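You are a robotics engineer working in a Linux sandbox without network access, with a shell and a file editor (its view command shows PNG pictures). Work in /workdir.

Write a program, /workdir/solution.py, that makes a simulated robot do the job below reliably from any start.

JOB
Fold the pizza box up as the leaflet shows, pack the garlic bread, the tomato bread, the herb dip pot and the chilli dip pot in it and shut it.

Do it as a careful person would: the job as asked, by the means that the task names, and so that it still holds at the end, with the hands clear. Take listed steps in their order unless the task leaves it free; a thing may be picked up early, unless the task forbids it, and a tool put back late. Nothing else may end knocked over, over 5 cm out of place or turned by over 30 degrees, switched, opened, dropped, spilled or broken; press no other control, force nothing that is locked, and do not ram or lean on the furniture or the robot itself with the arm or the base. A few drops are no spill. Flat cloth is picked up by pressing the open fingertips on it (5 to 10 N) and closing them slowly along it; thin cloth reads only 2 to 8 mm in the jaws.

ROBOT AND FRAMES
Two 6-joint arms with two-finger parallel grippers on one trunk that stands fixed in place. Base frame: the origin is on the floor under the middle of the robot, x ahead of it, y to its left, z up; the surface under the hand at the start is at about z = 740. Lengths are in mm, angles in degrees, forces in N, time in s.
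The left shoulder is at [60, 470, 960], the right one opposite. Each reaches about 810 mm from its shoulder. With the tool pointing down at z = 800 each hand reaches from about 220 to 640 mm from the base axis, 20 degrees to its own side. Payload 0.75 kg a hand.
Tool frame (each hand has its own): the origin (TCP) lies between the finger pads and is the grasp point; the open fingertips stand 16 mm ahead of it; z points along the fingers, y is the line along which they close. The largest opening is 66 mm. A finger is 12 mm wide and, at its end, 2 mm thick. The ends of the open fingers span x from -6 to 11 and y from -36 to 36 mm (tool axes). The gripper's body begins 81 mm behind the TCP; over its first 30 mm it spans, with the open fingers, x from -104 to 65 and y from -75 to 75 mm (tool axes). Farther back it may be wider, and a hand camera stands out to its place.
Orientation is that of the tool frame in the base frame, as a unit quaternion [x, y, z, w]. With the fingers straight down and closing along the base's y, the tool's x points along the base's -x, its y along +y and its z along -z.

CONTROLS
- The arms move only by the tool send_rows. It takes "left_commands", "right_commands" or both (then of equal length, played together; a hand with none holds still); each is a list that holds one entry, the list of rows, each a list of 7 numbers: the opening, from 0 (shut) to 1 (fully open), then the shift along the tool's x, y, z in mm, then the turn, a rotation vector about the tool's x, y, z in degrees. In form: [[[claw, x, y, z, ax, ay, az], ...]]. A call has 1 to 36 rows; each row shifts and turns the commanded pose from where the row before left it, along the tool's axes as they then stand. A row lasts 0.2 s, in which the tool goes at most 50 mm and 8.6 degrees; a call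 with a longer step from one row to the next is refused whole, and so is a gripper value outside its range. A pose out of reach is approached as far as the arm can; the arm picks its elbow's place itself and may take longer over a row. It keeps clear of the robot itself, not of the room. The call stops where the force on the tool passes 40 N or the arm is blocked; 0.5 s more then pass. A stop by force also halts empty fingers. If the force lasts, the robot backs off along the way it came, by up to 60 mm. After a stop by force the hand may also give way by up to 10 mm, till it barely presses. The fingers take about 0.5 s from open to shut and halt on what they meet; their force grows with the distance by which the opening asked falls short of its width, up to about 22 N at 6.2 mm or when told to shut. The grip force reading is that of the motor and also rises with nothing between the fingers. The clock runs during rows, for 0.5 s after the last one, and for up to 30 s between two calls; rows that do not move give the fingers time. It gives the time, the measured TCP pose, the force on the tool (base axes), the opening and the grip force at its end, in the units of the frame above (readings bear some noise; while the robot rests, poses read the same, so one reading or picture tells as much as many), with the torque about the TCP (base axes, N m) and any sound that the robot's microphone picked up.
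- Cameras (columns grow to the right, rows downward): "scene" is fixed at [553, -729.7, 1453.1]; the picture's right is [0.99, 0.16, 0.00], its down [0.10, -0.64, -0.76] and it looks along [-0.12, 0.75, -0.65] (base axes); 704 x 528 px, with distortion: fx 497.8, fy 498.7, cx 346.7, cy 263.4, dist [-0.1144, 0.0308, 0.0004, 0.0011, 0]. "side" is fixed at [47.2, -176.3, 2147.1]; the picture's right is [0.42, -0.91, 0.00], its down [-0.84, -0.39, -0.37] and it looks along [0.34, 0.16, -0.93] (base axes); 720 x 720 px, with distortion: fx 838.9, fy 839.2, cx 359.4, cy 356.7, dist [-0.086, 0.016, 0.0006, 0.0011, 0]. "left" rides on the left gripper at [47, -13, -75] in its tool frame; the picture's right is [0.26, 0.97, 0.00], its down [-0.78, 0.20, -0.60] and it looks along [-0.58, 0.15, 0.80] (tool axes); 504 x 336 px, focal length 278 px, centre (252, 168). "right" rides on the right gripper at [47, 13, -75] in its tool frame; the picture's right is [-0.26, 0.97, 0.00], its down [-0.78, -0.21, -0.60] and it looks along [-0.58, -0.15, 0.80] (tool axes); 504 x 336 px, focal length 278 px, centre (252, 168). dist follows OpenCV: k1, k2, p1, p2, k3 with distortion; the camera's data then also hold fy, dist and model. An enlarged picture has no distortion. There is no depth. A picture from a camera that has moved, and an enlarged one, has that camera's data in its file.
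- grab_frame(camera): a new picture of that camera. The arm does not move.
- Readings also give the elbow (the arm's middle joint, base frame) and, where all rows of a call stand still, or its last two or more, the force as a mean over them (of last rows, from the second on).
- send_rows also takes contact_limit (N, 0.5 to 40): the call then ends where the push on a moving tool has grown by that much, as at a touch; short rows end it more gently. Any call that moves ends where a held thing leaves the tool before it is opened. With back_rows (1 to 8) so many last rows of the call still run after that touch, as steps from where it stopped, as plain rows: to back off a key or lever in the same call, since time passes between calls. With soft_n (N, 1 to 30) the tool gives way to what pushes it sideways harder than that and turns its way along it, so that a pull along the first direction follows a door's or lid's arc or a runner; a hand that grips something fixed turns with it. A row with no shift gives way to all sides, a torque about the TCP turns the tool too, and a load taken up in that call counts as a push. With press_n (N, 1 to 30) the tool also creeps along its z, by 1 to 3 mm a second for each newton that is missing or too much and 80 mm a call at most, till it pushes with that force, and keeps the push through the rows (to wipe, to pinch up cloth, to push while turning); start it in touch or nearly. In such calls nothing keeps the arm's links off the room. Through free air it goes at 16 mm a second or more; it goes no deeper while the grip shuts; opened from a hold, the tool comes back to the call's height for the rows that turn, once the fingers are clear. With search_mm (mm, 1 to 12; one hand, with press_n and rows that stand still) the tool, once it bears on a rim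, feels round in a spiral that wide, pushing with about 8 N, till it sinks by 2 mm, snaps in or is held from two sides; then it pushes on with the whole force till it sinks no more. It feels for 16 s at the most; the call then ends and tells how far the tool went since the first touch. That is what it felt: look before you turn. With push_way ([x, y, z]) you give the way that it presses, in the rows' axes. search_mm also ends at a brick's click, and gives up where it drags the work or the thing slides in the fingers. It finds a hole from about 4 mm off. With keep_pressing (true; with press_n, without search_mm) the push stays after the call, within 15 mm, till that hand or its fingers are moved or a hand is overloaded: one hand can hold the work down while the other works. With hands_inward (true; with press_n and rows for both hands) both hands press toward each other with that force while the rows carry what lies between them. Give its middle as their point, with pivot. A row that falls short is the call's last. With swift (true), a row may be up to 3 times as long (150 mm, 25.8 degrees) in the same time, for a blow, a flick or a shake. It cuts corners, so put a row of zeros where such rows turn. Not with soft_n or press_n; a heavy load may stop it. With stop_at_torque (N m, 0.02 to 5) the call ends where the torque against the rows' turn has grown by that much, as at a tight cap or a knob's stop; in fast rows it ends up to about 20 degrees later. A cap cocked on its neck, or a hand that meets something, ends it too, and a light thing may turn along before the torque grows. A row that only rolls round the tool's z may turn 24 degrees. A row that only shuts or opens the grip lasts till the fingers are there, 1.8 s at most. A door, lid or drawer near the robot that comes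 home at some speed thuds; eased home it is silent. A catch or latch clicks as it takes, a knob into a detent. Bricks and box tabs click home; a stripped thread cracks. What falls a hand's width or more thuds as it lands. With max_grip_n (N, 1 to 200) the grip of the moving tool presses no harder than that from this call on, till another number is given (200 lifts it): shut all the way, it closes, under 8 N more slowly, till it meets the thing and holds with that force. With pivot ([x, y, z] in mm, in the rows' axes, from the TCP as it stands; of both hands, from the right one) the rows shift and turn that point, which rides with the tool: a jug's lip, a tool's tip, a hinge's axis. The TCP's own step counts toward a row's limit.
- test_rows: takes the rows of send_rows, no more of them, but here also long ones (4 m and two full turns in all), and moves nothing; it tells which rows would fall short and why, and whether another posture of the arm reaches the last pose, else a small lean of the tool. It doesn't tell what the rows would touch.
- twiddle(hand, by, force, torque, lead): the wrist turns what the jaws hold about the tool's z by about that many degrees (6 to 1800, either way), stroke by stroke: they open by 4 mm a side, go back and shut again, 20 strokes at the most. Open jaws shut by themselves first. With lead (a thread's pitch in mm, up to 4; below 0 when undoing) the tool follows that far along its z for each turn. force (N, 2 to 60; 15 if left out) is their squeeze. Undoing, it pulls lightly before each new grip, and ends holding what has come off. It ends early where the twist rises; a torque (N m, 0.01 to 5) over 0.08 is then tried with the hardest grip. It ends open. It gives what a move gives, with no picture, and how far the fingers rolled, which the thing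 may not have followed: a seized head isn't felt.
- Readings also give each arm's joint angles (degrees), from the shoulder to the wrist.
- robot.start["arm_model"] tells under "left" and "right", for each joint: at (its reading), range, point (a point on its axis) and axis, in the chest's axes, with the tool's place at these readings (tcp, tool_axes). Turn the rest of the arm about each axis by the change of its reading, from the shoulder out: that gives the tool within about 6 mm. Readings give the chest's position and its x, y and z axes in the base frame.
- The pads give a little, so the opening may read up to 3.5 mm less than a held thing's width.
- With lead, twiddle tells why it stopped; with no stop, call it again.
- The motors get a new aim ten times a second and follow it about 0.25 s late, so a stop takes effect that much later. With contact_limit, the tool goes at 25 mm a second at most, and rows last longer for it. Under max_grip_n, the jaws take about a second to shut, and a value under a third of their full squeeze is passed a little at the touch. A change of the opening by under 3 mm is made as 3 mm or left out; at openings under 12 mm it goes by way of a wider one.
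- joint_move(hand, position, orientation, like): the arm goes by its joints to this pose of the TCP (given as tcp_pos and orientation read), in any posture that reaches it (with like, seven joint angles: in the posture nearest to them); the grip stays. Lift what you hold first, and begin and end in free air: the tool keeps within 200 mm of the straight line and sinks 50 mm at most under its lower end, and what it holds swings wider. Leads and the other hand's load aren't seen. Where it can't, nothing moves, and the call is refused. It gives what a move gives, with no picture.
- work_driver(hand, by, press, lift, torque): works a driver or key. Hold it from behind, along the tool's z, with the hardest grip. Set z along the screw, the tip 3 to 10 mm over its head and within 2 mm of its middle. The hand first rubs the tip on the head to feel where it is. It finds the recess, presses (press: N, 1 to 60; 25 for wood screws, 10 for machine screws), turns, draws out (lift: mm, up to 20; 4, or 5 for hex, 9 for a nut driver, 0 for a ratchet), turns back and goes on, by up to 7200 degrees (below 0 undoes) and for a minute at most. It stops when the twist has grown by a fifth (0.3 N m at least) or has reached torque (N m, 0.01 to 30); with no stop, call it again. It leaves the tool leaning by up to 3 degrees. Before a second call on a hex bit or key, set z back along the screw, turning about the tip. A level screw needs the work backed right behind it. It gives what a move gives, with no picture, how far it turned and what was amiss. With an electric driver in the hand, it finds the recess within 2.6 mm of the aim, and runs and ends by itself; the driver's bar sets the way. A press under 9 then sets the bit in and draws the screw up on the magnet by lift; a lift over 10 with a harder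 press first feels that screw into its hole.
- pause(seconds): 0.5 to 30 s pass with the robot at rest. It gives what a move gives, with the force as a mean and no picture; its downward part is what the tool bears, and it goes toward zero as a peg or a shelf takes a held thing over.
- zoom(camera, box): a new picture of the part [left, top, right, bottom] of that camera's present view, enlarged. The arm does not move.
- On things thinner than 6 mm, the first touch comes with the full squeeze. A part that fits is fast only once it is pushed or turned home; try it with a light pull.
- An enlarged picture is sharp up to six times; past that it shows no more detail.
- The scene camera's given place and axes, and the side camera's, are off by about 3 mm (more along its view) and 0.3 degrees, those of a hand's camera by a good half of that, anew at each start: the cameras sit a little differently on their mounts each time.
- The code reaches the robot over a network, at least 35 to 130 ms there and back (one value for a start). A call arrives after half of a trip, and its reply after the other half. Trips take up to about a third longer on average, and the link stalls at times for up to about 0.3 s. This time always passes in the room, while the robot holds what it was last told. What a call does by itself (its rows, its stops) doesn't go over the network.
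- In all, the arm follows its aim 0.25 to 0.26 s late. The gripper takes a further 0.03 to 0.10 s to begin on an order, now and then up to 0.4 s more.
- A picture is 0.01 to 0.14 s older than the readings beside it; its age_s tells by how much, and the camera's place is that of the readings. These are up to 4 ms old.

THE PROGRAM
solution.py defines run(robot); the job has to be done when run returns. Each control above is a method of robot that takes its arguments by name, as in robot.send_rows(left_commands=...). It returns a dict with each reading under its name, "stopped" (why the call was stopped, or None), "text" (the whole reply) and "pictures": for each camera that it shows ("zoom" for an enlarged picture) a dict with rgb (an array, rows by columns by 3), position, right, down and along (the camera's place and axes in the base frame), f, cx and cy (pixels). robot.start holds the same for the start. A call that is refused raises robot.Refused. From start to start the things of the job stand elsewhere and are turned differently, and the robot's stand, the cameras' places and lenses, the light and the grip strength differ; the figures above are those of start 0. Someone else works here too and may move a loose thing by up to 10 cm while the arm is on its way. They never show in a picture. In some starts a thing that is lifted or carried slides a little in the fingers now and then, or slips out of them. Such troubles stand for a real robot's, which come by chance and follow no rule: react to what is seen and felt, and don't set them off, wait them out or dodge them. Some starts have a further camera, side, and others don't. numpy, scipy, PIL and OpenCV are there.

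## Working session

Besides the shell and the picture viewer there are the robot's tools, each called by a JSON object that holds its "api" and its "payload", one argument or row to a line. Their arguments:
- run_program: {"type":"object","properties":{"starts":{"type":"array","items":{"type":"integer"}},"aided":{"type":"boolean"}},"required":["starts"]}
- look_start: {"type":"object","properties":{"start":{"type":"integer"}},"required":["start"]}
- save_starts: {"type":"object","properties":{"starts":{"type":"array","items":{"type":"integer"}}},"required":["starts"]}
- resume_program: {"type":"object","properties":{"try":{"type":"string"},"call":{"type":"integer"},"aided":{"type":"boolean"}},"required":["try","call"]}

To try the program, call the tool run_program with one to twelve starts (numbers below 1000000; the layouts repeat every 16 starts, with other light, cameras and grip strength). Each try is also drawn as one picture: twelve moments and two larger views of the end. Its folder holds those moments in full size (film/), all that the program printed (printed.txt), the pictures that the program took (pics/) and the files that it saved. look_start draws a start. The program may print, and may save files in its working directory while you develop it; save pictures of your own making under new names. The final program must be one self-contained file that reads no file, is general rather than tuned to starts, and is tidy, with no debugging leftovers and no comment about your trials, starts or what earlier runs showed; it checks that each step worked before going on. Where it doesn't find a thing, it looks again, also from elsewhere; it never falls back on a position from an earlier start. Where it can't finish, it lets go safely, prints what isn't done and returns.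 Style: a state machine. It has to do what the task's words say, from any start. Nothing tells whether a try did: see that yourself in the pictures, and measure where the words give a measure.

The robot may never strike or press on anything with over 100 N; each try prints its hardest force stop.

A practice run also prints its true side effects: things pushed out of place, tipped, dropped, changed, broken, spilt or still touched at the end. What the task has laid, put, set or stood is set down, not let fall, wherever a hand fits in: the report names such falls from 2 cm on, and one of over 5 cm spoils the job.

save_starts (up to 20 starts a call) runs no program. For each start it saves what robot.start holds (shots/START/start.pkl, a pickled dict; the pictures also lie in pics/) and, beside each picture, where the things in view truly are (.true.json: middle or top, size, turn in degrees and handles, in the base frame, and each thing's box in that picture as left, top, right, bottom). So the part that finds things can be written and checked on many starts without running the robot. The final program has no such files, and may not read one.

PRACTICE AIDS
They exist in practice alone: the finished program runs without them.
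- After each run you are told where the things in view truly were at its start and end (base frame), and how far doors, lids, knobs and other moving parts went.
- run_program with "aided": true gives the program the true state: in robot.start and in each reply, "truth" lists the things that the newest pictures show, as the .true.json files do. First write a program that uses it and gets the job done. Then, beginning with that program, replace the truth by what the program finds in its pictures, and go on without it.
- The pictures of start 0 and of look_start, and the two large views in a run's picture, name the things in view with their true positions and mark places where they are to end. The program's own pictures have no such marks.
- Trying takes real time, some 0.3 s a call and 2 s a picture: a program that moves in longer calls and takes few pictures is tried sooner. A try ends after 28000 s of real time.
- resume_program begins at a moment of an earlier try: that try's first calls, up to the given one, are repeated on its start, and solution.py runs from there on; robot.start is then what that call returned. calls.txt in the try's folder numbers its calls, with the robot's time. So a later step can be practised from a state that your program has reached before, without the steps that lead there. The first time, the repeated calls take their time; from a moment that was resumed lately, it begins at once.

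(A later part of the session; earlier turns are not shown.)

```bash
cd /workdir; for s in 211 223 224 225 226 227 228 229 230 231 232 233; do echo "$s: $(grep '^==' runs/133_start$s/log.txt | awk '{print $2}' | uniq -c | awk '{printf "%s:%s ", $2, $1}')"; done | cut -c1-260; grep -h -B4 -A3 "force on the tool" runs/133_start22[346]/log.txt | cut -c1-140; grep -h -B6 -A8 "^While" runs/133_start{229,232}/log.txt | cut -c1-140; grep thing runs/133_start232/log.txt | tail -14 | cut -c1-60
```

```text
211: survey:1 find_things:1 raise_walls:8 fold_ears:5 raise_walls:3 raise_front:3 lock_front:2 raise_lid:2 fold_wings:10 lift_lid_off:2 pack:5 swing_lid:1 shut:2 check:1 
223: survey:1 find_things:1 raise_walls:8 fold_ears:5 raise_walls:3 raise_front:3 lock_front:2 raise_lid:2 fold_wings:9 lift_lid_off:2 pack:5 swing_lid:1 shut:2 check:1 
224: survey:1 find_things:1 raise_walls:13 fold_ears:5 raise_walls:3 raise_front:3 lock_front:2 raise_lid:2 fold_wings:11 lift_lid_off:2 pack:5 swing_lid:1 shut:2 check:2 
225: survey:1 find_things:1 raise_walls:8 fold_ears:5 raise_walls:3 raise_front:3 lock_front:2 raise_lid:2 fold_wings:10 lift_lid_off:2 pack:5 swing_lid:1 shut:2 check:1 
226: survey:1 find_things:1 raise_walls:8 fold_ears:5 raise_walls:3 raise_front:4 lock_front:2 raise_lid:2 fold_wings:9 lift_lid_off:2 pack:5 swing_lid:1 shut:2 check:1 
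227: survey:1 find_things:1 raise_walls:9 fold_ears:5 raise_walls:3 raise_front:3 lock_front:2 raise_lid:2 fold_wings:13 lift_lid_off:2 pack:6 swing_lid:1 shut:2 check:1 
228: survey:1 find_things:1 raise_walls:9 fold_ears:5 raise_walls:3 raise_front:3 lock_front:2 raise_lid:2 fold_wings:9 lift_lid_off:2 pack:5 swing_lid:1 shut:2 check:1 
229: survey:1 find_things:1 raise_walls:8 fold_ears:5 raise_walls:3 raise_front:3 lock_front:2 raise_lid:2 fold_wings:9 lift_lid_off:2 pack:5 swing_lid:1 shut:2 check:1 
230: survey:1 find_things:1 raise_walls:8 fold_ears:5 raise_walls:3 raise_front:3 lock_front:2 raise_lid:2 fold_wings:9 lift_lid_off:2 pack:5 swing_lid:1 shut:2 check:1 
231: survey:1 find_things:1 raise_walls:8 fold_ears:5 raise_walls:3 raise_front:3 lock_front:2 raise_lid:2 fold_wings:9 lift_lid_off:2 pack:5 swing_lid:1 shut:2 check:1 
232: survey:1 find_things:1 raise_walls:8 fold_ears:5 raise_walls:3 raise_front:3 lock_front:2 raise_lid:2 fold_wings:11 lift_lid_off:2 pack:6 swing_lid:1 shut:2 check:1 
233: survey:1 find_things:1 raise_walls:9 fold_ears:5 raise_walls:3 raise_front:3 lock_front:2 raise_lid:2 fold_wings:8 lift_lid_off:2 pack:6 swing_lid:1 shut:2 check:1 
  look 133 l 0.96/177 [428.2 129.1   2.6] err  fW 7
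== raise_walls @133 t=303 real=304
   posture left 12 10
  look 135 l 0.95/84 [428.6 128.3   2.6] err  
  STOP 144 send_rows stopped in row 11 (right hand): the force on the tool passed its limit at 40 N 
   w 55.9 47.5
  look 150 l 0.95/172 [421.4 130.9   4.4] err  fW 26
== raise_walls @150 t=332 real=325
--
   w 55.4 47.3
  look 221 l 0.98/161 [390.5 113.8  -1.3] err  fW 3
== raise_walls @221 t=498 real=435
  look 227 l 1.00/85 [390.6 113.2  -1.3] err  
  STOP 237 send_rows stopped in row 7 (left hand): the force on the tool passed its limit at 40 N 
   w 51.3 43.5
  look 243 l 0.97/156 [383.5 114.2   0.4] err  fW 7
== raise_walls @243 t=536 real=460
--
== raise_walls @324 t=730 real=623
== raise_front @324 t=730 real=623
slide [379.9 206.1   1.2] to [375. 140.   0.]
  look 326 l 1.00/39 [379.1 206.9   1.3] err  
  STOP 329 send_rows stopped in row 6 (left hand): the force on the tool passed its limit at 40 N 
While raising the front wall: stopped in row 6 (left hand): the force on the tool passed its limit at 40 N (the readings are from after the 
   at call < _logged < play < slide_box < arrange < prepare < pry < raise_front
  look 341 * 0.98/654 [379.6 202.2   1.3] err  
== raise_front @341 t=764 real=641
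  look 440 r 0.96/177 [411.3 108.7   0.4] err  tip 1 flap 34
== fold_wings @440 t=992 real=756
slide [411.3 108.7   0.4] to [426.  95.   0.]
  look 444 l 0.96/48 [409.5 109.2   0.2] err  BW 15 lid -2
   pinch the front wall 8.5
  look 452 l 0.60/115 [426.9  87.8   0.3] err  
While folding wings and flap: the box does not look as expected
   at look < inspect < slide_box < arrange < prepare < pry < fold_wings
  look 462 * 0.94/597 [426.8  97.9   0.7] err  
== fold_wings @462 t=1040 real=777
   posture right 12 0
  look 466 r 0.98/62 [427.7  97.6   0.5] err  tip 8
   w 60.1 46.4 46.4
  look 482 r 0.95/177 [427.6  97.5   0.1] err  fWg 29
== fold_wings @482 t=1075 real=799
--
  look 527 r 0.98/178 [412.2  90.7   2.1] err  nWg 67
== fold_wings @527 t=1179 real=894
slide [412.2  90.7   2.1] to [449. 125.   0.]
  look 531 l 0.89/51 [412.1  82.9   1.9] err  BW 15 lid -2
   pinch the front wall 5.2
  STOP 535 send_rows stopped in row 14 (left hand): the held thing left the tool; the commanded pose is now the measured one
While folding wings and flap: stopped in row 14 (left hand): the held thing left the tool; the commanded pose is now the measured one
   at call < _logged < play < slide_box < arrange < prepare < press_over < fold_wings
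  look 547 * 0.97/735 [442.8  66.4  -2. ] err  
== fold_wings @547 t=1221 real=913
slide [442.8  66.4  -2. ] to [424. 110.   0.]
  look 549 l 0.98/53 [442.3  64.2  -2.2] err  
   pinch the front wall 8.4
  look 557 l 0.98/122 [424.  108.8  -0.4] err  
  look 561 r 1.00/22 [425.4 108.   -0.6] err  tip 6
  thing 631 toma 654,502,0 s0.94 None
  thing 635 toma 655,502,-1 s0.72 None
  thing 652 toma 386,133,89 s0.86 None
  thing 655 herb 552,-352,0 s0.86 None
  thing 669 herb 550,-350,0 s0.85 None
  thing 672 herb 550,-350,0 s0.81 None
  thing 689 herb 459,-4,0 s0.89 None
  thing 691 chil 688,-244,0 s0.84 None
  thing 693 chil 690,-244,0 s0.91 None
  thing 698 chil 636,-191,0 s-0.01 None
  thing 700 chil 713,-181,0 s0.80 None
  thing 702 chil 714,-182,0 s0.92 None
  thing 705 chil 712,-180,0 s0.83 None
  thing 722 chil 388,-2,0 s0.86 None
```

```bash
cd /workdir; ls; wc src/*; cat build.sh; ls backup; mkdir -p backup/src_133 && cp src/*.py backup/src_133/
```

```text
__pycache__
backup
build.sh
dev
exp
old
pics
runs
shots
solution.py
src
start0
t1.py
t2.py
t3.py
t4.py
t5.py
t6.py
t7.py
t8.py
t9.py
   164    830   5377 src/a_geom.py
   113    770   5491 src/b_cam.py
   305   2059  15696 src/c_box.py
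   157   1063   8378 src/d_room.py
   286   1817  14486 src/e_arm.py
   357   2196  17936 src/f_work.py
   438   3073  24050 src/g_fold.py
   391   2020  18174 src/m_job.py
  2211  13828 109588 total
#!/bin/bash
# build.sh dev "DEV.update(...)" : dev build;  build.sh : final build
cd /workdir
if [ -n "$1" ]; then (cat src/*.py dev/dev.py; echo "$2") > solution.py; else cat src/*.py | grep -v 'DEBUG' > solution.py; fi
python3 -m py_compile solution.py
src_064
src_075
src_083
src_089
src_094
src_095
src_102
src_110
src_114
src_128
src_128r
src_129
```

```bash
cd /workdir; cat src/f_work.py
```

```text
# ------------------------------------------------- planning, looking and holding

# A move that one arm may make in several postures. `options` lists (cost, posture), `way(posture, box)`
# gives its stations in the room, and the balls from index `shun` on have to keep clear of the box.
Move = namedtuple("Move", "arm options way shun but", defaults=(FINGERS, None))
Choice = namedtuple("Choice", "score room posture balls")
Hold = namedtuple("Hold", "hand spot gap force options")
NO_CHOICE = Choice(-np.inf, -1, None, None)
TOUCHING = len(RADII) - 1
# The share of the way by which dragged card stays behind the fingers.
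SLIP = 0.12


def across(out, leans=(0, 8, 16, 24, 32)):
    """Postures that close along `out`, with the wrist leaning to either side."""
    return [(0.6 * abs(lean), turn(out, lean) @ axes(s * cross(out, Z)))
            for s in (1, -1) for lean in sorted({*leans, *(-x for x in leans)})]


def from_behind(tilts):
    """Postures that lean over the lid, and toward the near wall by one of the tilts."""
    return [(0.3 * tilt, turn(Y, -tilt) @ axes(-Y, -lean * Y)) for lean in (25, 32, 39) for tilt in tilts]


def on_box(arm, options, way, shun=FINGERS):
    """A move whose stations are given in the box's frame."""
    return Move(arm, options, lambda posture, box: box.place(way(posture)), shun)


def corner_lift(R):
    """How much higher than its lowest corner the middle of a leaning fingertip is."""
    return 5.5 * abs(R[2, 0]) * Z


HOLDS = {
    "lid's end": Hold("right", vec(0, -300, 3), 50, 20, [(0.3 * lean + 6 * (s > 0), axes(s * Y, -lean * Y))
                                                         for s in (1, -1) for lean in (10, 20, 30)]),
    "front": Hold("left", vec(0, 170, 3), 50, 20, [(0, axes(s * Y, 15 * Y)) for s in (1, -1)]),
    "floor from behind": Hold("right", vec(0, -55, 2), 12, 18, from_behind((0, 10, 20))),
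    "floor between the walls": Hold("right", vec(0, -55, 2), 12, 18, from_behind((0, 10))),
    "floor from the front": Hold("left", vec(0, -60, 3.5), 0, 20, [(c, turn(X, -38) @ R) for c, R in across(Y, (0, 8))]),
    "floor between the things": Hold("left", vec(0, -25, 3.5), 0, 24, [(0, turn(X, -20) @ R) for _, R in across(Y, (0, 8))]),
    "lid": Hold("left", vec(0, -155, 0), 10, 18, [(0.3 * abs(lean - 40), axes(-Y, lean * Y)) for lean in (35, 40, 45)]),
}


def as_held(box, hold):
    return box.folded({"back wall": 0, "lid": 0}) if hold == "lid" else box


class Worker:
    """What the robot knows of box and room, and the moves that all steps of the job share."""

    def __init__(self, robot):
        self.rig = Rig(robot)
        self.left, self.right = self.rig.arms
        self.scene = View(robot.start["pictures"]["scene"])
        self.room = Room()
        self.box = None
        self.unsure = {}
        self.tries = Counter()
        self.holding = None
        self.locked = self.just_found = False

    def other(self, arm):
        return self.right if arm is self.left else self.left

    def go(self, arm, *way, **options):
        arm.move(*self.box.place(way), **options)

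    # Planning

    def other_balls(self, arm):
        other = self.other(arm)
        return other.balls(other.aim, other.gap)

    def clearance(self, arm, q, gap, obstacles, shun=0, but=None, berth=0):
        """The least distance of an arm from table, room, box and other arm."""
        balls, (surface, others) = arm.balls(q, gap), obstacles
        least = min(self.room.clearance(balls, RADII, but), (balls[:, 2] - RADII - TABLE)[FINGERS:].min())
        if surface is not None:
            least = min(least, (cdist(balls[shun:], surface).min(1) - RADII[shun:]).min() - berth)
        if others is not None:
            least = min(least, (cdist(balls, others) - RADII - RADII[:, None]).min())
        return least

    def choose(self, move, box, others, least=0):
        """The posture that leaves the most room, in the joints and around the arm, for its cost."""
        best, obstacles = NO_CHOICE, (box and box.surface(), others)
        for cost, posture in sorted(move.options, key=lambda option: option[0]):
            q, room = None, 22
            for station in move.way(posture, box):
                if room <= max(best.score + cost, least):
                    break
                q = move.arm.solve(station.p, station.R, q, rounds=2)
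                if q is None:
                    room = least
                    break
                lead = q if station.push is None else q + give_way(move.arm.shoulder, q, station.push)
                room = min(room, np.degrees(min((lead - LOW).min(), (HIGH - lead).min(), min(q[4], lead[4]) - 0.09, 0.8 * (q[2] - 0.4))))
                gap = OPEN if station.gap is None else station.gap
                room = min(room, self.clearance(move.arm, q, gap, obstacles, move.shun, move.but, station.berth) + 3,
                           move.arm.off_the_trunk(lead, gap))
            if room > max(best.score + cost, least):
                best = Choice(room - cost, room, posture, move.arm.balls(q, gap))
        return best

    def posture_for(self, move):
        """The posture for a move that is due now. If need be, it uses up a little of the margins."""
        for least in (0, -3):
            choice = self.choose(move, self.box, self.other_balls(move.arm), least)
            if choice is not NO_CHOICE:
                DEBUG(*(["   posture", move.arm.name, round(choice.room), round(choice.room - choice.score)] if choice.room < 12 else []))
                return choice.posture
        raise Trouble(f"the {move.arm.name} arm has no room for its move")

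    def swing(self, arm, goal, lowest=85):
        """Goes up, across and down to a station in the room, high enough to clear everything."""
        if not arm.push.any() and arm.is_astray():
            DEBUG("   astray", arm.name, arm.pose()[0] - arm.aimed()[0])
            arm.resync()
        obstacles, best = (self.box and self.box.surface(), self.other_balls(arm)), (np.inf, None, None)
        gap = arm.gap if goal.gap is None else goal.gap
        widths = [gap] if goal.gap is not None else [0, arm.width()]
        for via, height in product(range(3), range(lowest, 300, 45)):
            ends = [self.above(arm, *arm.aimed(), height, arm.aim), self.above(arm, goal.p, goal.R, height, None)]
            if ends[0] is None or ends[1] is None:
                continue
            detours = [], [self.home_joints(arm)], [q - vec(0, 0.35, 0, 0, 0, 0) for _, q in ends]
            stops = [ends[0][1], *detours[via], ends[1][1]]
            way = stops[:1] + [q for a, b in zip(stops, stops[1:]) for q, _, _ in arm.sweep(a, b, gap, 1.3)]
            rooms = vec(*(min(arm.pose_at(q)[0][2] - TABLE - 25, *(self.clearance(arm, q, w, obstacles) for w in widths))
                          for q in way))
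            steps = np.arange(len(way))
            lack = (np.minimum(np.minimum(rooms[0] + 3 * steps, rooms[-1] + 3 * steps[::-1]), 14) - rooms).max()
            if lack < best[0]:
                best = (lack, ends[0][0], stops)
            if lack < 1:
                break
        lack, top, stops = best
        DEBUG(*(["   swing", arm.name, "lacks", lack] if lack > 4 else []))
        if lack > 17:
            raise Trouble(f"the {arm.name} arm has no free way to {np.round(goal.p)}")
        path = arm.line([At(top, push=NO_PUSH)])
        for a, b in zip([path[-1][0], *stops[1:]], stops[1:]):
            path += arm.sweep(a, b, gap)
        arm.trim = np.zeros(6)
        self.rig.play({arm: path + arm.line([At(goal.p)], start=path[-1])})

    @staticmethod
    def above(arm, p, R, height, like):
        """A place that the arm can reach at that height, over p if it can, and its joints there."""
        p = vec(p[0], p[1], max(p[2], TABLE + height))
        for back in range(0, 61, 12):
            place = p + back * unit((arm.shoulder - p) * [1, 1, 0])
            q = arm.solve(place, R, like)
            if q is not None and (q[2] > 0.35 or like is not None):
                return place, q
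        return None

    @staticmethod
    def home_joints(arm):
        return arm.solve(vec(310, 440 * arm.side, TABLE + 260), axes(X))

    def is_parked(self, arm):
        return np.abs(arm.aim - self.home_joints(arm)).max() < 0.05

    def park(self, arm):
        if not self.is_parked(arm):
            self.swing(arm, At(*arm.pose_at(self.home_joints(arm)), OPEN), 130)

    def arrange(self, moves, inset, hold=None):
        """Moves the box, if need be, to where the moves can be made, `inset` from the table's edge or more."""
        def rate(box):
            choices = [self.choose(self.hold_move(hold), box, None)] if hold else []
            for move in moves:
                if not any(choice is NO_CHOICE for choice in choices):
                    beside = hold and move.arm.name != HOLDS[hold].hand
                    choices.append(self.choose(move, as_held(box, hold), choices[0].balls if beside else None))
            spare = np.clip(self.room.clearance(box.surface()), 0, 40)
            return (min(spare / 2, *(min(c.room, c.score / 2 + 2) for c in choices)),
                    math.sqrt(spare) + sum(math.sqrt(14 * np.clip(c.room, 0, 14)) - 0.3 * (c.room - c.score) for c in choices))

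        nearest = self.room.edge + inset
        for attempt in range(3):
            here = self.box
            room, score = rate(here) if here.origin[0] > nearest - 6 and abs(here.yaw) < 7 else (-1, -np.inf)
            if room > (5 if attempt == 0 else 2):
                return
            places = [here.at(x, y, 0) for x in max(nearest + 4, 375) + vec(0, 12, 25, 45) for y in range(50, 250, 15)]
            rated = [(rate(box)[1] - 0.02 * np.linalg.norm(box.origin - here.origin), box)
                     for box in places if self.can_slide(box)]
            gain, goal = max(rated + [(score + 3, here)], key=lambda pair: pair[0])
            if gain == -np.inf:
                raise NoRoom("there is no place for the box that suits the next move")
            if goal is here:
                return
            self.slide_box(goal)

    def can_slide(self, goal):
        """Whether the box, on its way there, keeps clear of what else is on the table."""
        rooms = [self.room.clearance(Box(self.box.state + t * (goal.state - self.box.state)).surface())
                 for t in (0, 0.33, 0.67, 1)]
        return min(rooms[1:3]) > min(rooms[0] - 2, 5) and rooms[3] > 8

    def slide_box(self, goal):
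        """Takes the locked box along by its front wall. Before that it is dragged, by both hands if it has to turn."""
        DEBUG("slide", self.box.state[:3], "to", goal.state[:3])
        spots = {self.left: vec(0, 93, 27) if self.locked else vec(0, 30, CARD)}
        if not self.locked and abs(self.box.yaw - goal.yaw) > 4:
            spots[self.right] = vec(0, -250, CARD)
        self.release()
        self.park(self.right)
        ways, beyond = {}, Box(goal.state + (0 if self.locked else SLIP) * (goal.state - self.box.state))
        for arm, spot in spots.items():
            def way(R, box):
                return [b.place([At(spot + corner_lift(R), R, 30 if self.locked else 50)])[0] for b in (box, beyond)]

            R = self.hover(Move(arm, across(Y) if self.locked else across(X) + across(Y), way))
            ways[arm] = start, end = way(R, self.box)
            if self.locked:
                arm.move(start)
                self.pinch(arm, "the front wall", 5)
            else:
                arm.move(At(start.p + 6 * Z), start._replace(step=3), At(push=-10 * Z))
        rows = 6 + int(max(np.linalg.norm(end.p - start.p) for start, end in ways.values()) / 7)
        self.rig.play({arm: arm.line([At(end.p, end.R, push=arm.push + (2 if self.locked else 5) * unit(end.p - start.p),
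                                         rows=rows), At(rows=2)]) for arm, (start, end) in ways.items()})
        self.box = goal
        if self.locked:
            # A pinch works the inner wall up a little, and a push takes it down again.
            self.left.move(At(push=-15 * Z, rows=3), At(rows=2))
        for arm, (start, _) in ways.items():
            arm.leave(start.gap)
        self.park(self.right)
        self.inspect(self.left, 25)

    # Looking

    def look(self, arm, leeway=4):
        """Brings the box up to date from a picture of a hand's camera."""
        seen = track([arm.view()], self.box, leeway, self.unsure)
        DEBUG_LOOK(self, arm, seen, leeway)
        if seen.count / max(seen.share, 0.01) < 15 and leeway < 10:
            return
        trusted, self.just_found = self.just_found and leeway < 10, False
        if seen.share >= 0.6:
            self.box, self.unsure = seen.box, {}
        elif not trusted:
            raise Trouble("the box does not look as expected")

    def face(self, arm, target, heading, distance=290):
        """Brings a hand's camera to look down at a place in the room, along a level heading if it can."""
        def way(posture, box):
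            spin, lean, farther = posture
            R = axes(turn(Z, spin) @ heading, lean * unit((arm.shoulder - target) * [1, 1, 0]))
            sight = R @ unit(vec(-0.5, 0.1 * arm.side, 0.85))
            return [At(target - (distance + farther) * sight + R @ vec(-44, 13 * arm.side, 89), R, OPEN)]

        move = Move(arm, [(abs(spin) / 5 + lean / 3 + farther / 10, (spin, lean, farther)) for lean in (0, 15, 30)
                          for spin in (0, 25, -25, 50, -50, 90, -90) for farther in (0, 60, 120)], way, 0)
        self.swing(arm, way(self.posture_for(move), self.box)[0])

    def inspect(self, arm, leeway=10, target=None):
        """Looks at the box from its own end of the table."""
        target = target or ((0, 80, 10) if arm is self.left else (0, -240, 10))
        self.face(arm, self.box.P(*target), -arm.side * self.box.V, 290 if arm is self.left else 320)
        self.look(arm, leeway)

    def scene_view(self):
        view = self.rig.view("scene")
        view.doubt = vec(3, 3, 3)
        return view.placed(self.scene.p, self.scene.R)

    def find_box_again(self):
        """Looks for the box with both hands and the scene camera, doubting the creases last worked on."""
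        self.park(self.left)
        self.park(self.right)
        views = [self.scene_view()]
        for arm, v in ((self.left, 40), (self.right, -150)):
            self.face(arm, self.box.P(0, v, 0), -arm.side * self.box.V, 400)
            views.append(arm.view())
            self.park(arm)
        doubted = {name: (angle, max(spread, 15)) for name, (angle, spread) in self.unsure.items()}
        seen = track(views, self.box, 25, doubted)
        if seen.share < 0.8:
            doubted = {**{name: (self.box[name], 15) for name in NAMES if self.box[name]}, **doubted}
            seen = max(seen, track(views, search_near(views, seen.box), 20, doubted), key=lambda s: s.count)
        DEBUG_LOOK(self, None, seen, 25, views)
        self.box, self.unsure, self.just_found = seen.box, {}, seen.share > 0.8

    # Holding and getting ready

    def pinch(self, arm, what, least=0.8, **options):
        arm.grip(0, max_grip_n=200, **options)
        DEBUG("   pinch", what, arm.width())
        if arm.width() < least:
            raise Trouble(f"the {arm.name} hand has missed {what}")

    def hold_move(self, name):
        hold = HOLDS[name]
        return on_box(getattr(self.rig, hold.hand), hold.options, lambda R: [
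            At(hold.spot + corner_lift(R) + up * Z, R, hold.gap) for up in (70, 0)])

    def hold(self, name):
        """Has one hand press a part of the box on the table."""
        self.release()
        move = self.hold_move(name)
        over, down = move.way(self.posture_for(move), self.box)
        self.swing(move.arm, over)
        self.holding = name
        move.arm.move(At(down.p + 5 * Z), down._replace(step=3), At(push=-HOLDS[name].force * Z))
        if name == "lid":
            self.box, self.unsure["base"] = as_held(self.box, name), (6, 8)

    def release(self):
        if self.holding:
            name, self.holding = self.holding, None
            if name == "lid":
                self.box = self.box.folded({"base": 0})
                self.unsure.pop("base", None)
                self.unsure.update({"back wall": (15, 12), "lid": (-2, 6)})
            getattr(self.rig, HOLDS[name].hand).leave(up=75)

    def hover(self, move, up=60):
        """Chooses a posture, goes over the move's first station and looks. Returns the posture."""
        posture = self.posture_for(move)
        first = move.way(posture, self.box)[0]
        self.swing(move.arm, first._replace(p=first.p + up * Z, gap=OPEN))
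        self.look(move.arm, 10 if self.unsure else 4)
        first = move.way(posture, self.box)[0]
        move.arm.move(At(first.p + up * Z, first.R, first.gap))
        return posture

    def prepare(self, move, hold=None, inset=95, also=(), up=60):
        """Gets box and other hand ready for a move, and hovers over its first station."""
        self.arrange([move, *also], inset, hold)
        held = hold and hold == self.holding and self.other(move.arm).push.any()
        if not held or self.choose(move, self.box, self.other_balls(move.arm)).room < 8:
            self.release()
            self.park(move.arm if hold else self.other(move.arm))
            if hold:
                self.hold(hold)
        return self.hover(move, up)

    def back_off(self):
        """After trouble: lets go of the box and draws both hands clear."""
        for arm in self.rig.arms:
            p, R = arm.aimed()
            if not self.is_parked(arm):
                arm.move(At(gap=min(arm.width() + 16, OPEN), push=NO_PUSH, rows=3), max_grip_n=200)
                clear = self.above(arm, p - 45 * R[:, 2], R, 0, arm.aim)
                if clear:
                    arm.move(At(clear[0]), step=10)
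        self.release()
```

```bash
cd /workdir; cat src/m_job.py
```

```text
# ------------------------------------------------------------------- the job

# The hand's turn about the vertical, its pitch and roll, and the camera's distance from the blank.
CALIBRATION_VIEWS = [(-135, 30, 0, 330), (-95, 15, 25, 290), (-60, 25, -15, 340), (-10, 0, 0, 280),
                     (0, 25, 20, 330), (50, 15, -25, 280), (95, 25, 10, 340), (135, 35, -10, 300)]
# The turn of the hand's heading, the camera's distance, how far from a thing's last place it seeks, and the least match.
SEEKING_VIEWS = [(0, 300, 130, 0.7), (60, 380, 130, 0.6), (-60, 380, 130, 0.5), (0, 480, 260, 0.45)]
WALLS = ("near wall", "far wall")
EARS = ("near front ear", "far front ear", "near back ear", "far back ear")
# The states in their order, each with what it achieves and how often it may be entered.
STATES = {"survey": ("finding the blank", 4), "find_things": ("finding the breads and pots", 3),
          "raise_walls": ("raising the side walls", 40), "fold_ears": ("folding the ears in", 10),
          "raise_front": ("raising the front wall", 16), "lock_front": ("locking the inner wall", 9),
          "raise_lid": ("raising back wall and lid", 12), "fold_wings": ("folding wings and flap", 44),
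          "lift_lid_off": ("lifting the lid off the table", 6), "pack": ("packing", 14),
          "swing_lid": ("bringing the lid over", 6), "shut": ("shutting the lid", 12), "check": ("the last check", 4)}


class Job(Folder):
    """The states. Each makes one move, sees how it went and returns the next state."""

    def __init__(self, robot):
        super().__init__(robot)
        self.views = []
        self.packed = {}
        self.carrying = None

    def calibration_shots(self, arm):
        shots, obstacles = [], (None, self.other_balls(arm))
        for spin, pitch, roll, distance in CALIBRATION_VIEWS:
            R = turn(Z, (spin - 42) * arm.side) @ axes(X) @ turn(Y, pitch) @ turn(X, roll * arm.side)
            sight = R @ unit(vec(-0.45, 0.15 * arm.side, 0.8))
            p = self.box.P(0, 70 if arm is self.left else -170, 0) - distance * sight + R @ vec(-47, 0, 91)
            p = vec(min(p[0], 520), p[1], max(p[2], TABLE + 110))
            for _ in range(20):
                q = arm.solve(p, R)
                if q is not None and q[2] > 0.6 and self.clearance(arm, q, OPEN, obstacles) > 15:
                    self.swing(arm, At(p, R, OPEN))
                    shots.append(arm.shot())
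                    break
                p = p + 20 * unit(vec(330, 200 * arm.side, TABLE + 220) - p)
        self.park(arm)
        return shots

    def survey(self):
        """Finds the blank, and learns from pictures of it where the hands truly are."""
        for arm in self.rig.arms:
            arm.resync()
        self.rig.play({arm: arm.sweep(arm.aim, self.home_joints(arm), OPEN) for arm in self.rig.arms})
        views = [self.scene_view()]
        for arm in self.rig.arms:
            self.face(arm, vec(430, 60 + 60 * arm.side, TABLE), -arm.side * Y, 420)
            views.append(arm.view())
            views[-1].doubt = vec(20, 20, 10)
            self.park(arm)
        self.box = search_blank(views)
        seen = track(views[:1], self.box, 15, {})
        if seen.count > 100:
            self.box = seen.box
        DEBUG_SURVEY(self, seen)
        self.views = []
        for arm in self.rig.arms:
            shots = self.calibration_shots(arm)
            if arm.calibrate(shots, self.box) < 5:
                raise Trouble(f"the pictures of the {arm.name} hand do not agree on the blank")
            self.views += [arm.in_room(*shot) for shot in shots]
        x = fit_camera(views[0], self.box, self.box.origin, (10, 6, 4, 3), (6, 0.5))[0]
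        self.scene = self.scene.moved(x, self.box.origin)
        self.views.append(views[0].moved(x, self.box.origin))
        before = self.box
        self.inspect(self.left, 15)
        if np.abs(self.box.points() - before.points()).max() > 5:
            raise Trouble("the blank has been moved")
        return "find_things"

    def find_things(self):
        """Looks over both ends of the table for the breads, the pots and what stands in the way."""
        for arm, y in ((self.left, 420), (self.right, -270)):
            for x, spin in ((400, 70), (520, 0), (560, -50)):
                self.face(arm, vec(x, y, TABLE), turn(Z, spin * arm.side) @ X, 380)
                self.views.append(arm.view())
            self.park(arm)
        found = search_things(self.views, self.box)
        self.room.things = {thing.name: thing for thing in found if thing.score > 0.5}
        for view in self.views:
            self.room.carve(view, self.box)
        self.room.build()
        DEBUG_ROOM(self, found)
        if len(self.room.things) < len(THINGS):
            raise Trouble("not all breads and pots are to be seen")
        self.views = []
        return "raise_walls"

    def has_ears_in(self):
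        return self.box[EARS[-1]] > 45

    def low_wall(self):
        """A side wall that is not upright enough. The more often it has been worked, the less is asked of it."""
        eared = self.has_ears_in()
        return next((name for name in WALLS if self.box[name] < 86 - 2.5 * self.tries[name, eared]), None)

    def raise_walls(self):
        """Leaflet, step 2. The walls give way as the ears are folded, and are then set upright again."""
        name, eared = self.low_wall(), self.has_ears_in()
        if name is None:
            return "raise_front" if eared else "fold_ears"
        if self.box[name] < 15:
            self.pry(self.left, name, "floor between the walls")
        elif self.box[name] < 42:
            self.bend(self.left, name, 15 if self.box[name] < 30 else 30, 2, 55)
        elif eared:
            self.tries[name, eared] += 1
            self.bend(self.left, name, 12, 4, 88)
        else:
            self.press_over(self.left, name, 152, "floor between the walls")
            self.unsure.update({ear: (-14, 10) for ear in EARS if PANELS[ear][0] == name})
            self.tries[name, eared] += 1
        self.inspect(self.left, 25)
        return "raise_walls"

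    def fold_ears(self):
        """Leaflet, step 3."""
        name = next((name for name in EARS if self.box[name] < 62), None)
        if name is None:
            return "raise_walls"
        try:
            self.arrange([self.ear_move(self.left, name)[0]], 72, "lid's end")
            arm, hold = self.left, "lid's end"
        except NoRoom:
            arm, hold = self.right, "front"
        self.turn_ear(arm, name, hold)
        self.inspect(arm, 10, (0, -20, 10))
        return "fold_ears"

    def raise_front(self):
        """Leaflet, step 4."""
        if self.box["front wall"] > 32:
            return "lock_front"
        if self.box.slope("inner wall") < 11:
            self.pry(self.left, "inner wall", "floor from behind")
            self.unsure.update({"inner wall": (7, 7), "wall top": (9, 6)})
            self.inspect(self.left)
        else:
            self.lift_front()
            self.inspect(self.left)
            # From the front its three creases are hard to tell apart, so the next look measures them again.
            self.unsure.update({"front wall": (self.box["front wall"], 6), "wall top": (14, 4), "inner wall": (6, 4)})
        return "raise_front"

    def is_locked(self):
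        """Only its tabs keep the front wall upright with the inner wall turned down."""
        return self.box["front wall"] > 75 and (self.rig.clicks > 0 or self.box.slope("inner wall") > 245)

    def lock_front(self):
        """Leaflet, step 5."""
        if not self.is_locked():
            if min(self.box[name] for name in WALLS) < 80 and self.low_wall():
                return "raise_walls"
            self.roll_front()
            self.press_tabs_home()
            self.inspect(self.left)
            return "lock_front"
        self.locked = True
        self.press_down(vec(0, 90, 51), X, 30, 28, 8)
        self.box = self.box.folded({"front wall": 89, "wall top": 88, "inner wall": 92})
        return "raise_lid"

    def raise_lid(self):
        """Leaflet, step 6."""
        if self.box["flap"] < 15:
            self.pry(self.right, "flap", "lid" if self.box.slope("lid") > 4 else "floor from the front")
            if self.holding == "lid":
                self.release()
            self.inspect(self.right)
            return "raise_lid"
        self.lift_lid()
        self.inspect(self.right, 15)
        return "fold_wings"

    def fold_wings(self):
        """Leaflet, step 7."""
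        name = next((name for name, least in LID_EDGES.items() if self.box[name] < least), None)
        if name is None:
            return "lift_lid_off"
        if self.box[name] < 15:
            self.pry(self.right, name, "lid")
        elif name == "flap":
            self.bend(self.right, name, 36, 8, 73, "lid", 22)
        elif self.box[name] < 45:
            self.bend(self.right, name, 30, 0, 58, "lid", 22)
        else:
            self.press_over(self.right, name, 160 if self.box[name] < 75 else 168, "lid")
        self.inspect(self.right)
        return "fold_wings"

    def lift_lid_off(self):
        """Leaves the lid standing off the table, ready to be shut."""
        self.release()
        self.park(self.left)
        self.inspect(self.right, 15)
        if self.box.slope("lid") > 10:
            return "pack"
        self.prop_lid("floor between the things" if self.packed else "floor from the front")
        return "lift_lid_off"

    def packing_move(self, arm, name):
        """Taking a thing from where it was last seen and setting it in its place."""
        thing, (size, slot) = self.room.things[name], THINGS[name]
        # In the box, fingers that lean farther would bear on the front wall or bend an ear back.
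        most = 34 if thing.is_bread else 26

        def way(posture, box):
            yaw, cant, lean, s = posture
            now, put_lean = self.room.things[name], np.clip(lean, -most, most)
            along = turn(Z, yaw + (now.yaw if now.is_bread else 0)) @ X
            pick, put = (At(p + 5 * Z + corner_lift(R) + 8 * R[:, 2] * [1, 1, 0], R, gap) for p, R, gap in (
                (now.p + (self.floor_under(now, box) + 20 * abs(sin(cant))) * Z, turn(along, cant) @ axes(along, lean * along), OPEN),
                (box.P(*slot, CARD + 0.5 + 0.4 * size[0] * abs(sin(lean - put_lean))), box.B @ axes(s * Y, put_lean * s * Y), 60)))
            watch = pick._replace(p=pick.p + 40 * Z - 40 * pick.R[:, 2] - 35 * along)
            berth = -8 if self.floor_under(now, box) else 4 if now.is_bread else 14
            return [put._replace(berth=-8), put._replace(p=put.p + 70 * Z), pick._replace(berth=berth), watch._replace(berth=berth)]

        grips = product((0, 180), (0, 5, -5, 10, -10)) if thing.is_bread else product(range(0, 360, 30), [0])
        return Move(arm, [(0.5 * abs(lean) + 1.4 * abs(cant), (yaw, cant, lean, s)) for yaw, cant in grips
                          for lean in (0, 10, -10, 18, -18, 26, -26, 34, -34, 42, -42) for s in (1, -1)], way, 0, name)

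    @staticmethod
    def floor_under(thing, box):
        return CARD if np.abs((thing.p - box.origin) @ box.B).max() < 90 else 0

    def find_thing(self, views, name, reach, least=0.45):
        """Looks for a thing near where it was. Returns how far from there it is seen: infinite if it is not."""
        others = [thing for thing in {**self.room.things, **self.packed}.values() if thing.name != name]
        before = self.room.things[name]
        seen = search_thing(views, self.box, name, before.p, reach, others)
        DEBUG_THING(self, seen)
        if seen.score < least or self.room.is_solid(seen.p + 10 * Z):
            return np.inf
        self.room.things[name] = seen._replace(yaw=before.yaw + (seen.yaw - before.yaw + 90) % 180 - 90)
        return np.linalg.norm(seen.p - before.p)

    def seek(self, arm, name):
        """Looks for a thing from one side after another, till the pictures together show it clearly."""
        place, views = self.room.things[name].p, []
        for spin, distance, reach, least in SEEKING_VIEWS:
            self.face(arm, place, turn(Z, spin) @ unit((place - arm.shoulder) * [1, 1, 0]), distance)
            views.append(arm.view())
            if self.find_thing(views, name, reach, least) < np.inf:
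                return
        raise Trouble(f"the {name} is nowhere to be seen")

    def close_in(self, arm, name, way):
        """Brings the fingers right over a thing, looking till two looks agree. Tells whether they did."""
        self.swing(arm, way()[3])
        if self.find_thing([arm.view()], name, 30) > 20:
            return False
        for _ in range(3):
            pick = way()[2]
            arm.move(pick._replace(p=pick.p + 27 * Z))
            arm.settle()
            shift = self.find_thing([arm.view()], name, 24, 0.25)
            if not 4 < shift < 15:
                return shift <= 4
        return False

    def pack(self):
        """Sets the next thing in the box."""
        name = next((name for name in THINGS if name not in self.packed), None)
        if name is None:
            return "swing_lid"
        thing = self.room.things[name]
        arm = self.left if thing.is_bread else self.right
        self.release()
        self.park(self.other(arm))
        self.seek(arm, name)
        move = self.packing_move(arm, name)
        self.arrange([move], 95)
        self.park(self.other(arm))
        posture = self.posture_for(move)
        if not self.close_in(arm, name, lambda: move.way(posture, self.box)):
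            return "pack"
        pick = move.way(posture, self.box)[2]
        arm.move(pick._replace(p=pick.p + 20 * Z), pick, step=6)
        arm.grip(0, 3, max_grip_n=4 if thing.is_bread else 12)
        width = arm.width()
        DEBUG_W(arm, True)
        if not 34 < width < 58:
            raise Trouble(f"the fingers have missed the {name}")
        # The hand may have nudged the box on its way down.
        with suppress(Trouble):
            self.inspect(self.other(arm), 25)
        self.park(self.other(arm))
        put, over_put, _, _ = move.way(posture, self.box)
        self.carrying = arm, self.room.things.pop(name), pick
        arm.move(At(pick.p + 30 * Z), step=10, max_grip_n=5.5 if thing.is_bread else 14)
        self.swing(arm, over_put._replace(gap=None), 75)
        arm.move(At(put.p + 15 * Z), step=12)
        arm.settle()
        arm.move(At(put.p), step=4)
        self.carrying = None
        self.room.things[name] = Thing(name, *self.box.P(*THINGS[name][1], 0)[:2], self.box.yaw + 90, 1)
        DEBUG_W(arm, True)
        arm.grip(width + 10, 3)
        arm.move(At(over_put.p), max_grip_n=200)
        self.face(arm, self.box.P(*THINGS[name][1], 20), -arm.side * self.box.V, 260)
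        self.look(arm, 10)
        if self.find_thing([arm.view()], name, 30) < 20 and self.leaves_room_for_flap(self.room.things[name]):
            self.packed[name] = self.room.things.pop(name)
        return "pack"

    def leaves_room_for_flap(self, thing):
        return ((thing.ring(0) - self.box.origin) @ self.box.V).max() < 83

    def put_back(self):
        """Sets a thing that is still in the fingers down where it was taken from."""
        (arm, thing, pick), self.carrying = self.carrying, None
        if arm.width() < 30:
            self.room.things[thing.name] = thing._replace(x=arm.pose()[0][0], y=arm.pose()[0][1])
            return
        with suppress(Trouble):
            self.swing(arm, pick._replace(p=pick.p + 30 * Z, gap=None), 75)
            arm.move(At(pick.p), step=5)
        self.room.things[thing.name] = thing

    def swing_lid(self):
        """Leaflet, step 8, till the lid stands ajar."""
        if self.box.slope("lid") >= 135:
            self.back_up_lid()
        elif min(self.box["near wing"], self.box["far wing"]) < (86 if self.tries["lid"] else 75):
            return "fold_wings"
        else:
            self.tries["lid"] += 1
            self.bring_lid_over()
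        return "shut"

    def is_shut(self):
        """The lid springs open unless wings and flap are inside."""
        return self.box.slope("lid") > 171

    def shut(self):
        """The rest of step 8."""
        if self.is_parked(self.right):
            return "check" if self.is_shut() else "swing_lid"
        self.press_lid_shut()
        self.park(self.right)
        self.inspect(self.left, 20)
        return "shut"

    def check(self):
        """Sees from the other side that the lid stays shut with the hands clear."""
        self.park(self.left)
        self.rig.wait(5)
        self.unsure.update({"back wall": (self.box["back wall"], 5), "lid": (self.box["lid"], 12)})
        self.inspect(self.right, 15, (0, 0, 40))
        self.park(self.right)
        return "done" if self.is_shut() else "swing_lid"

    def recover(self):
        """Lets go, draws the hands clear and sees how the box now stands."""
        if self.carrying:
            self.put_back()
        self.back_off()
        if self.room.edge is not None:
            self.find_box_again()

    def give_up(self, state):
        for step in (self.back_off, lambda: self.park(self.left), lambda: self.park(self.right)):
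            with suppress(Trouble, self.rig.robot.Refused):
                step()
        names = list(STATES)
        print("Not done:", ", ".join(STATES[name][0] for name in names[names.index(state):]))


def run(robot):
    job, state, entered = Job(robot), "survey", Counter()
    state = DEBUG_START(job)
    while state != "done":
        entered[state] += 1
        if entered[state] > STATES[state][1]:
            return job.give_up(state)
        DEBUG_STATE(job, state)
        try:
            state = getattr(job, state)()
        except (Trouble, robot.Refused, ValueError) as trouble:
            print(f"While {STATES[state][0]}: {trouble}")
            DEBUG_TROUBLE(job)
            try:
                job.recover()
            except (Trouble, robot.Refused, ValueError) as trouble:
                print(f"While drawing back: {trouble}")
    print("The box is folded, packed and shut.")
```

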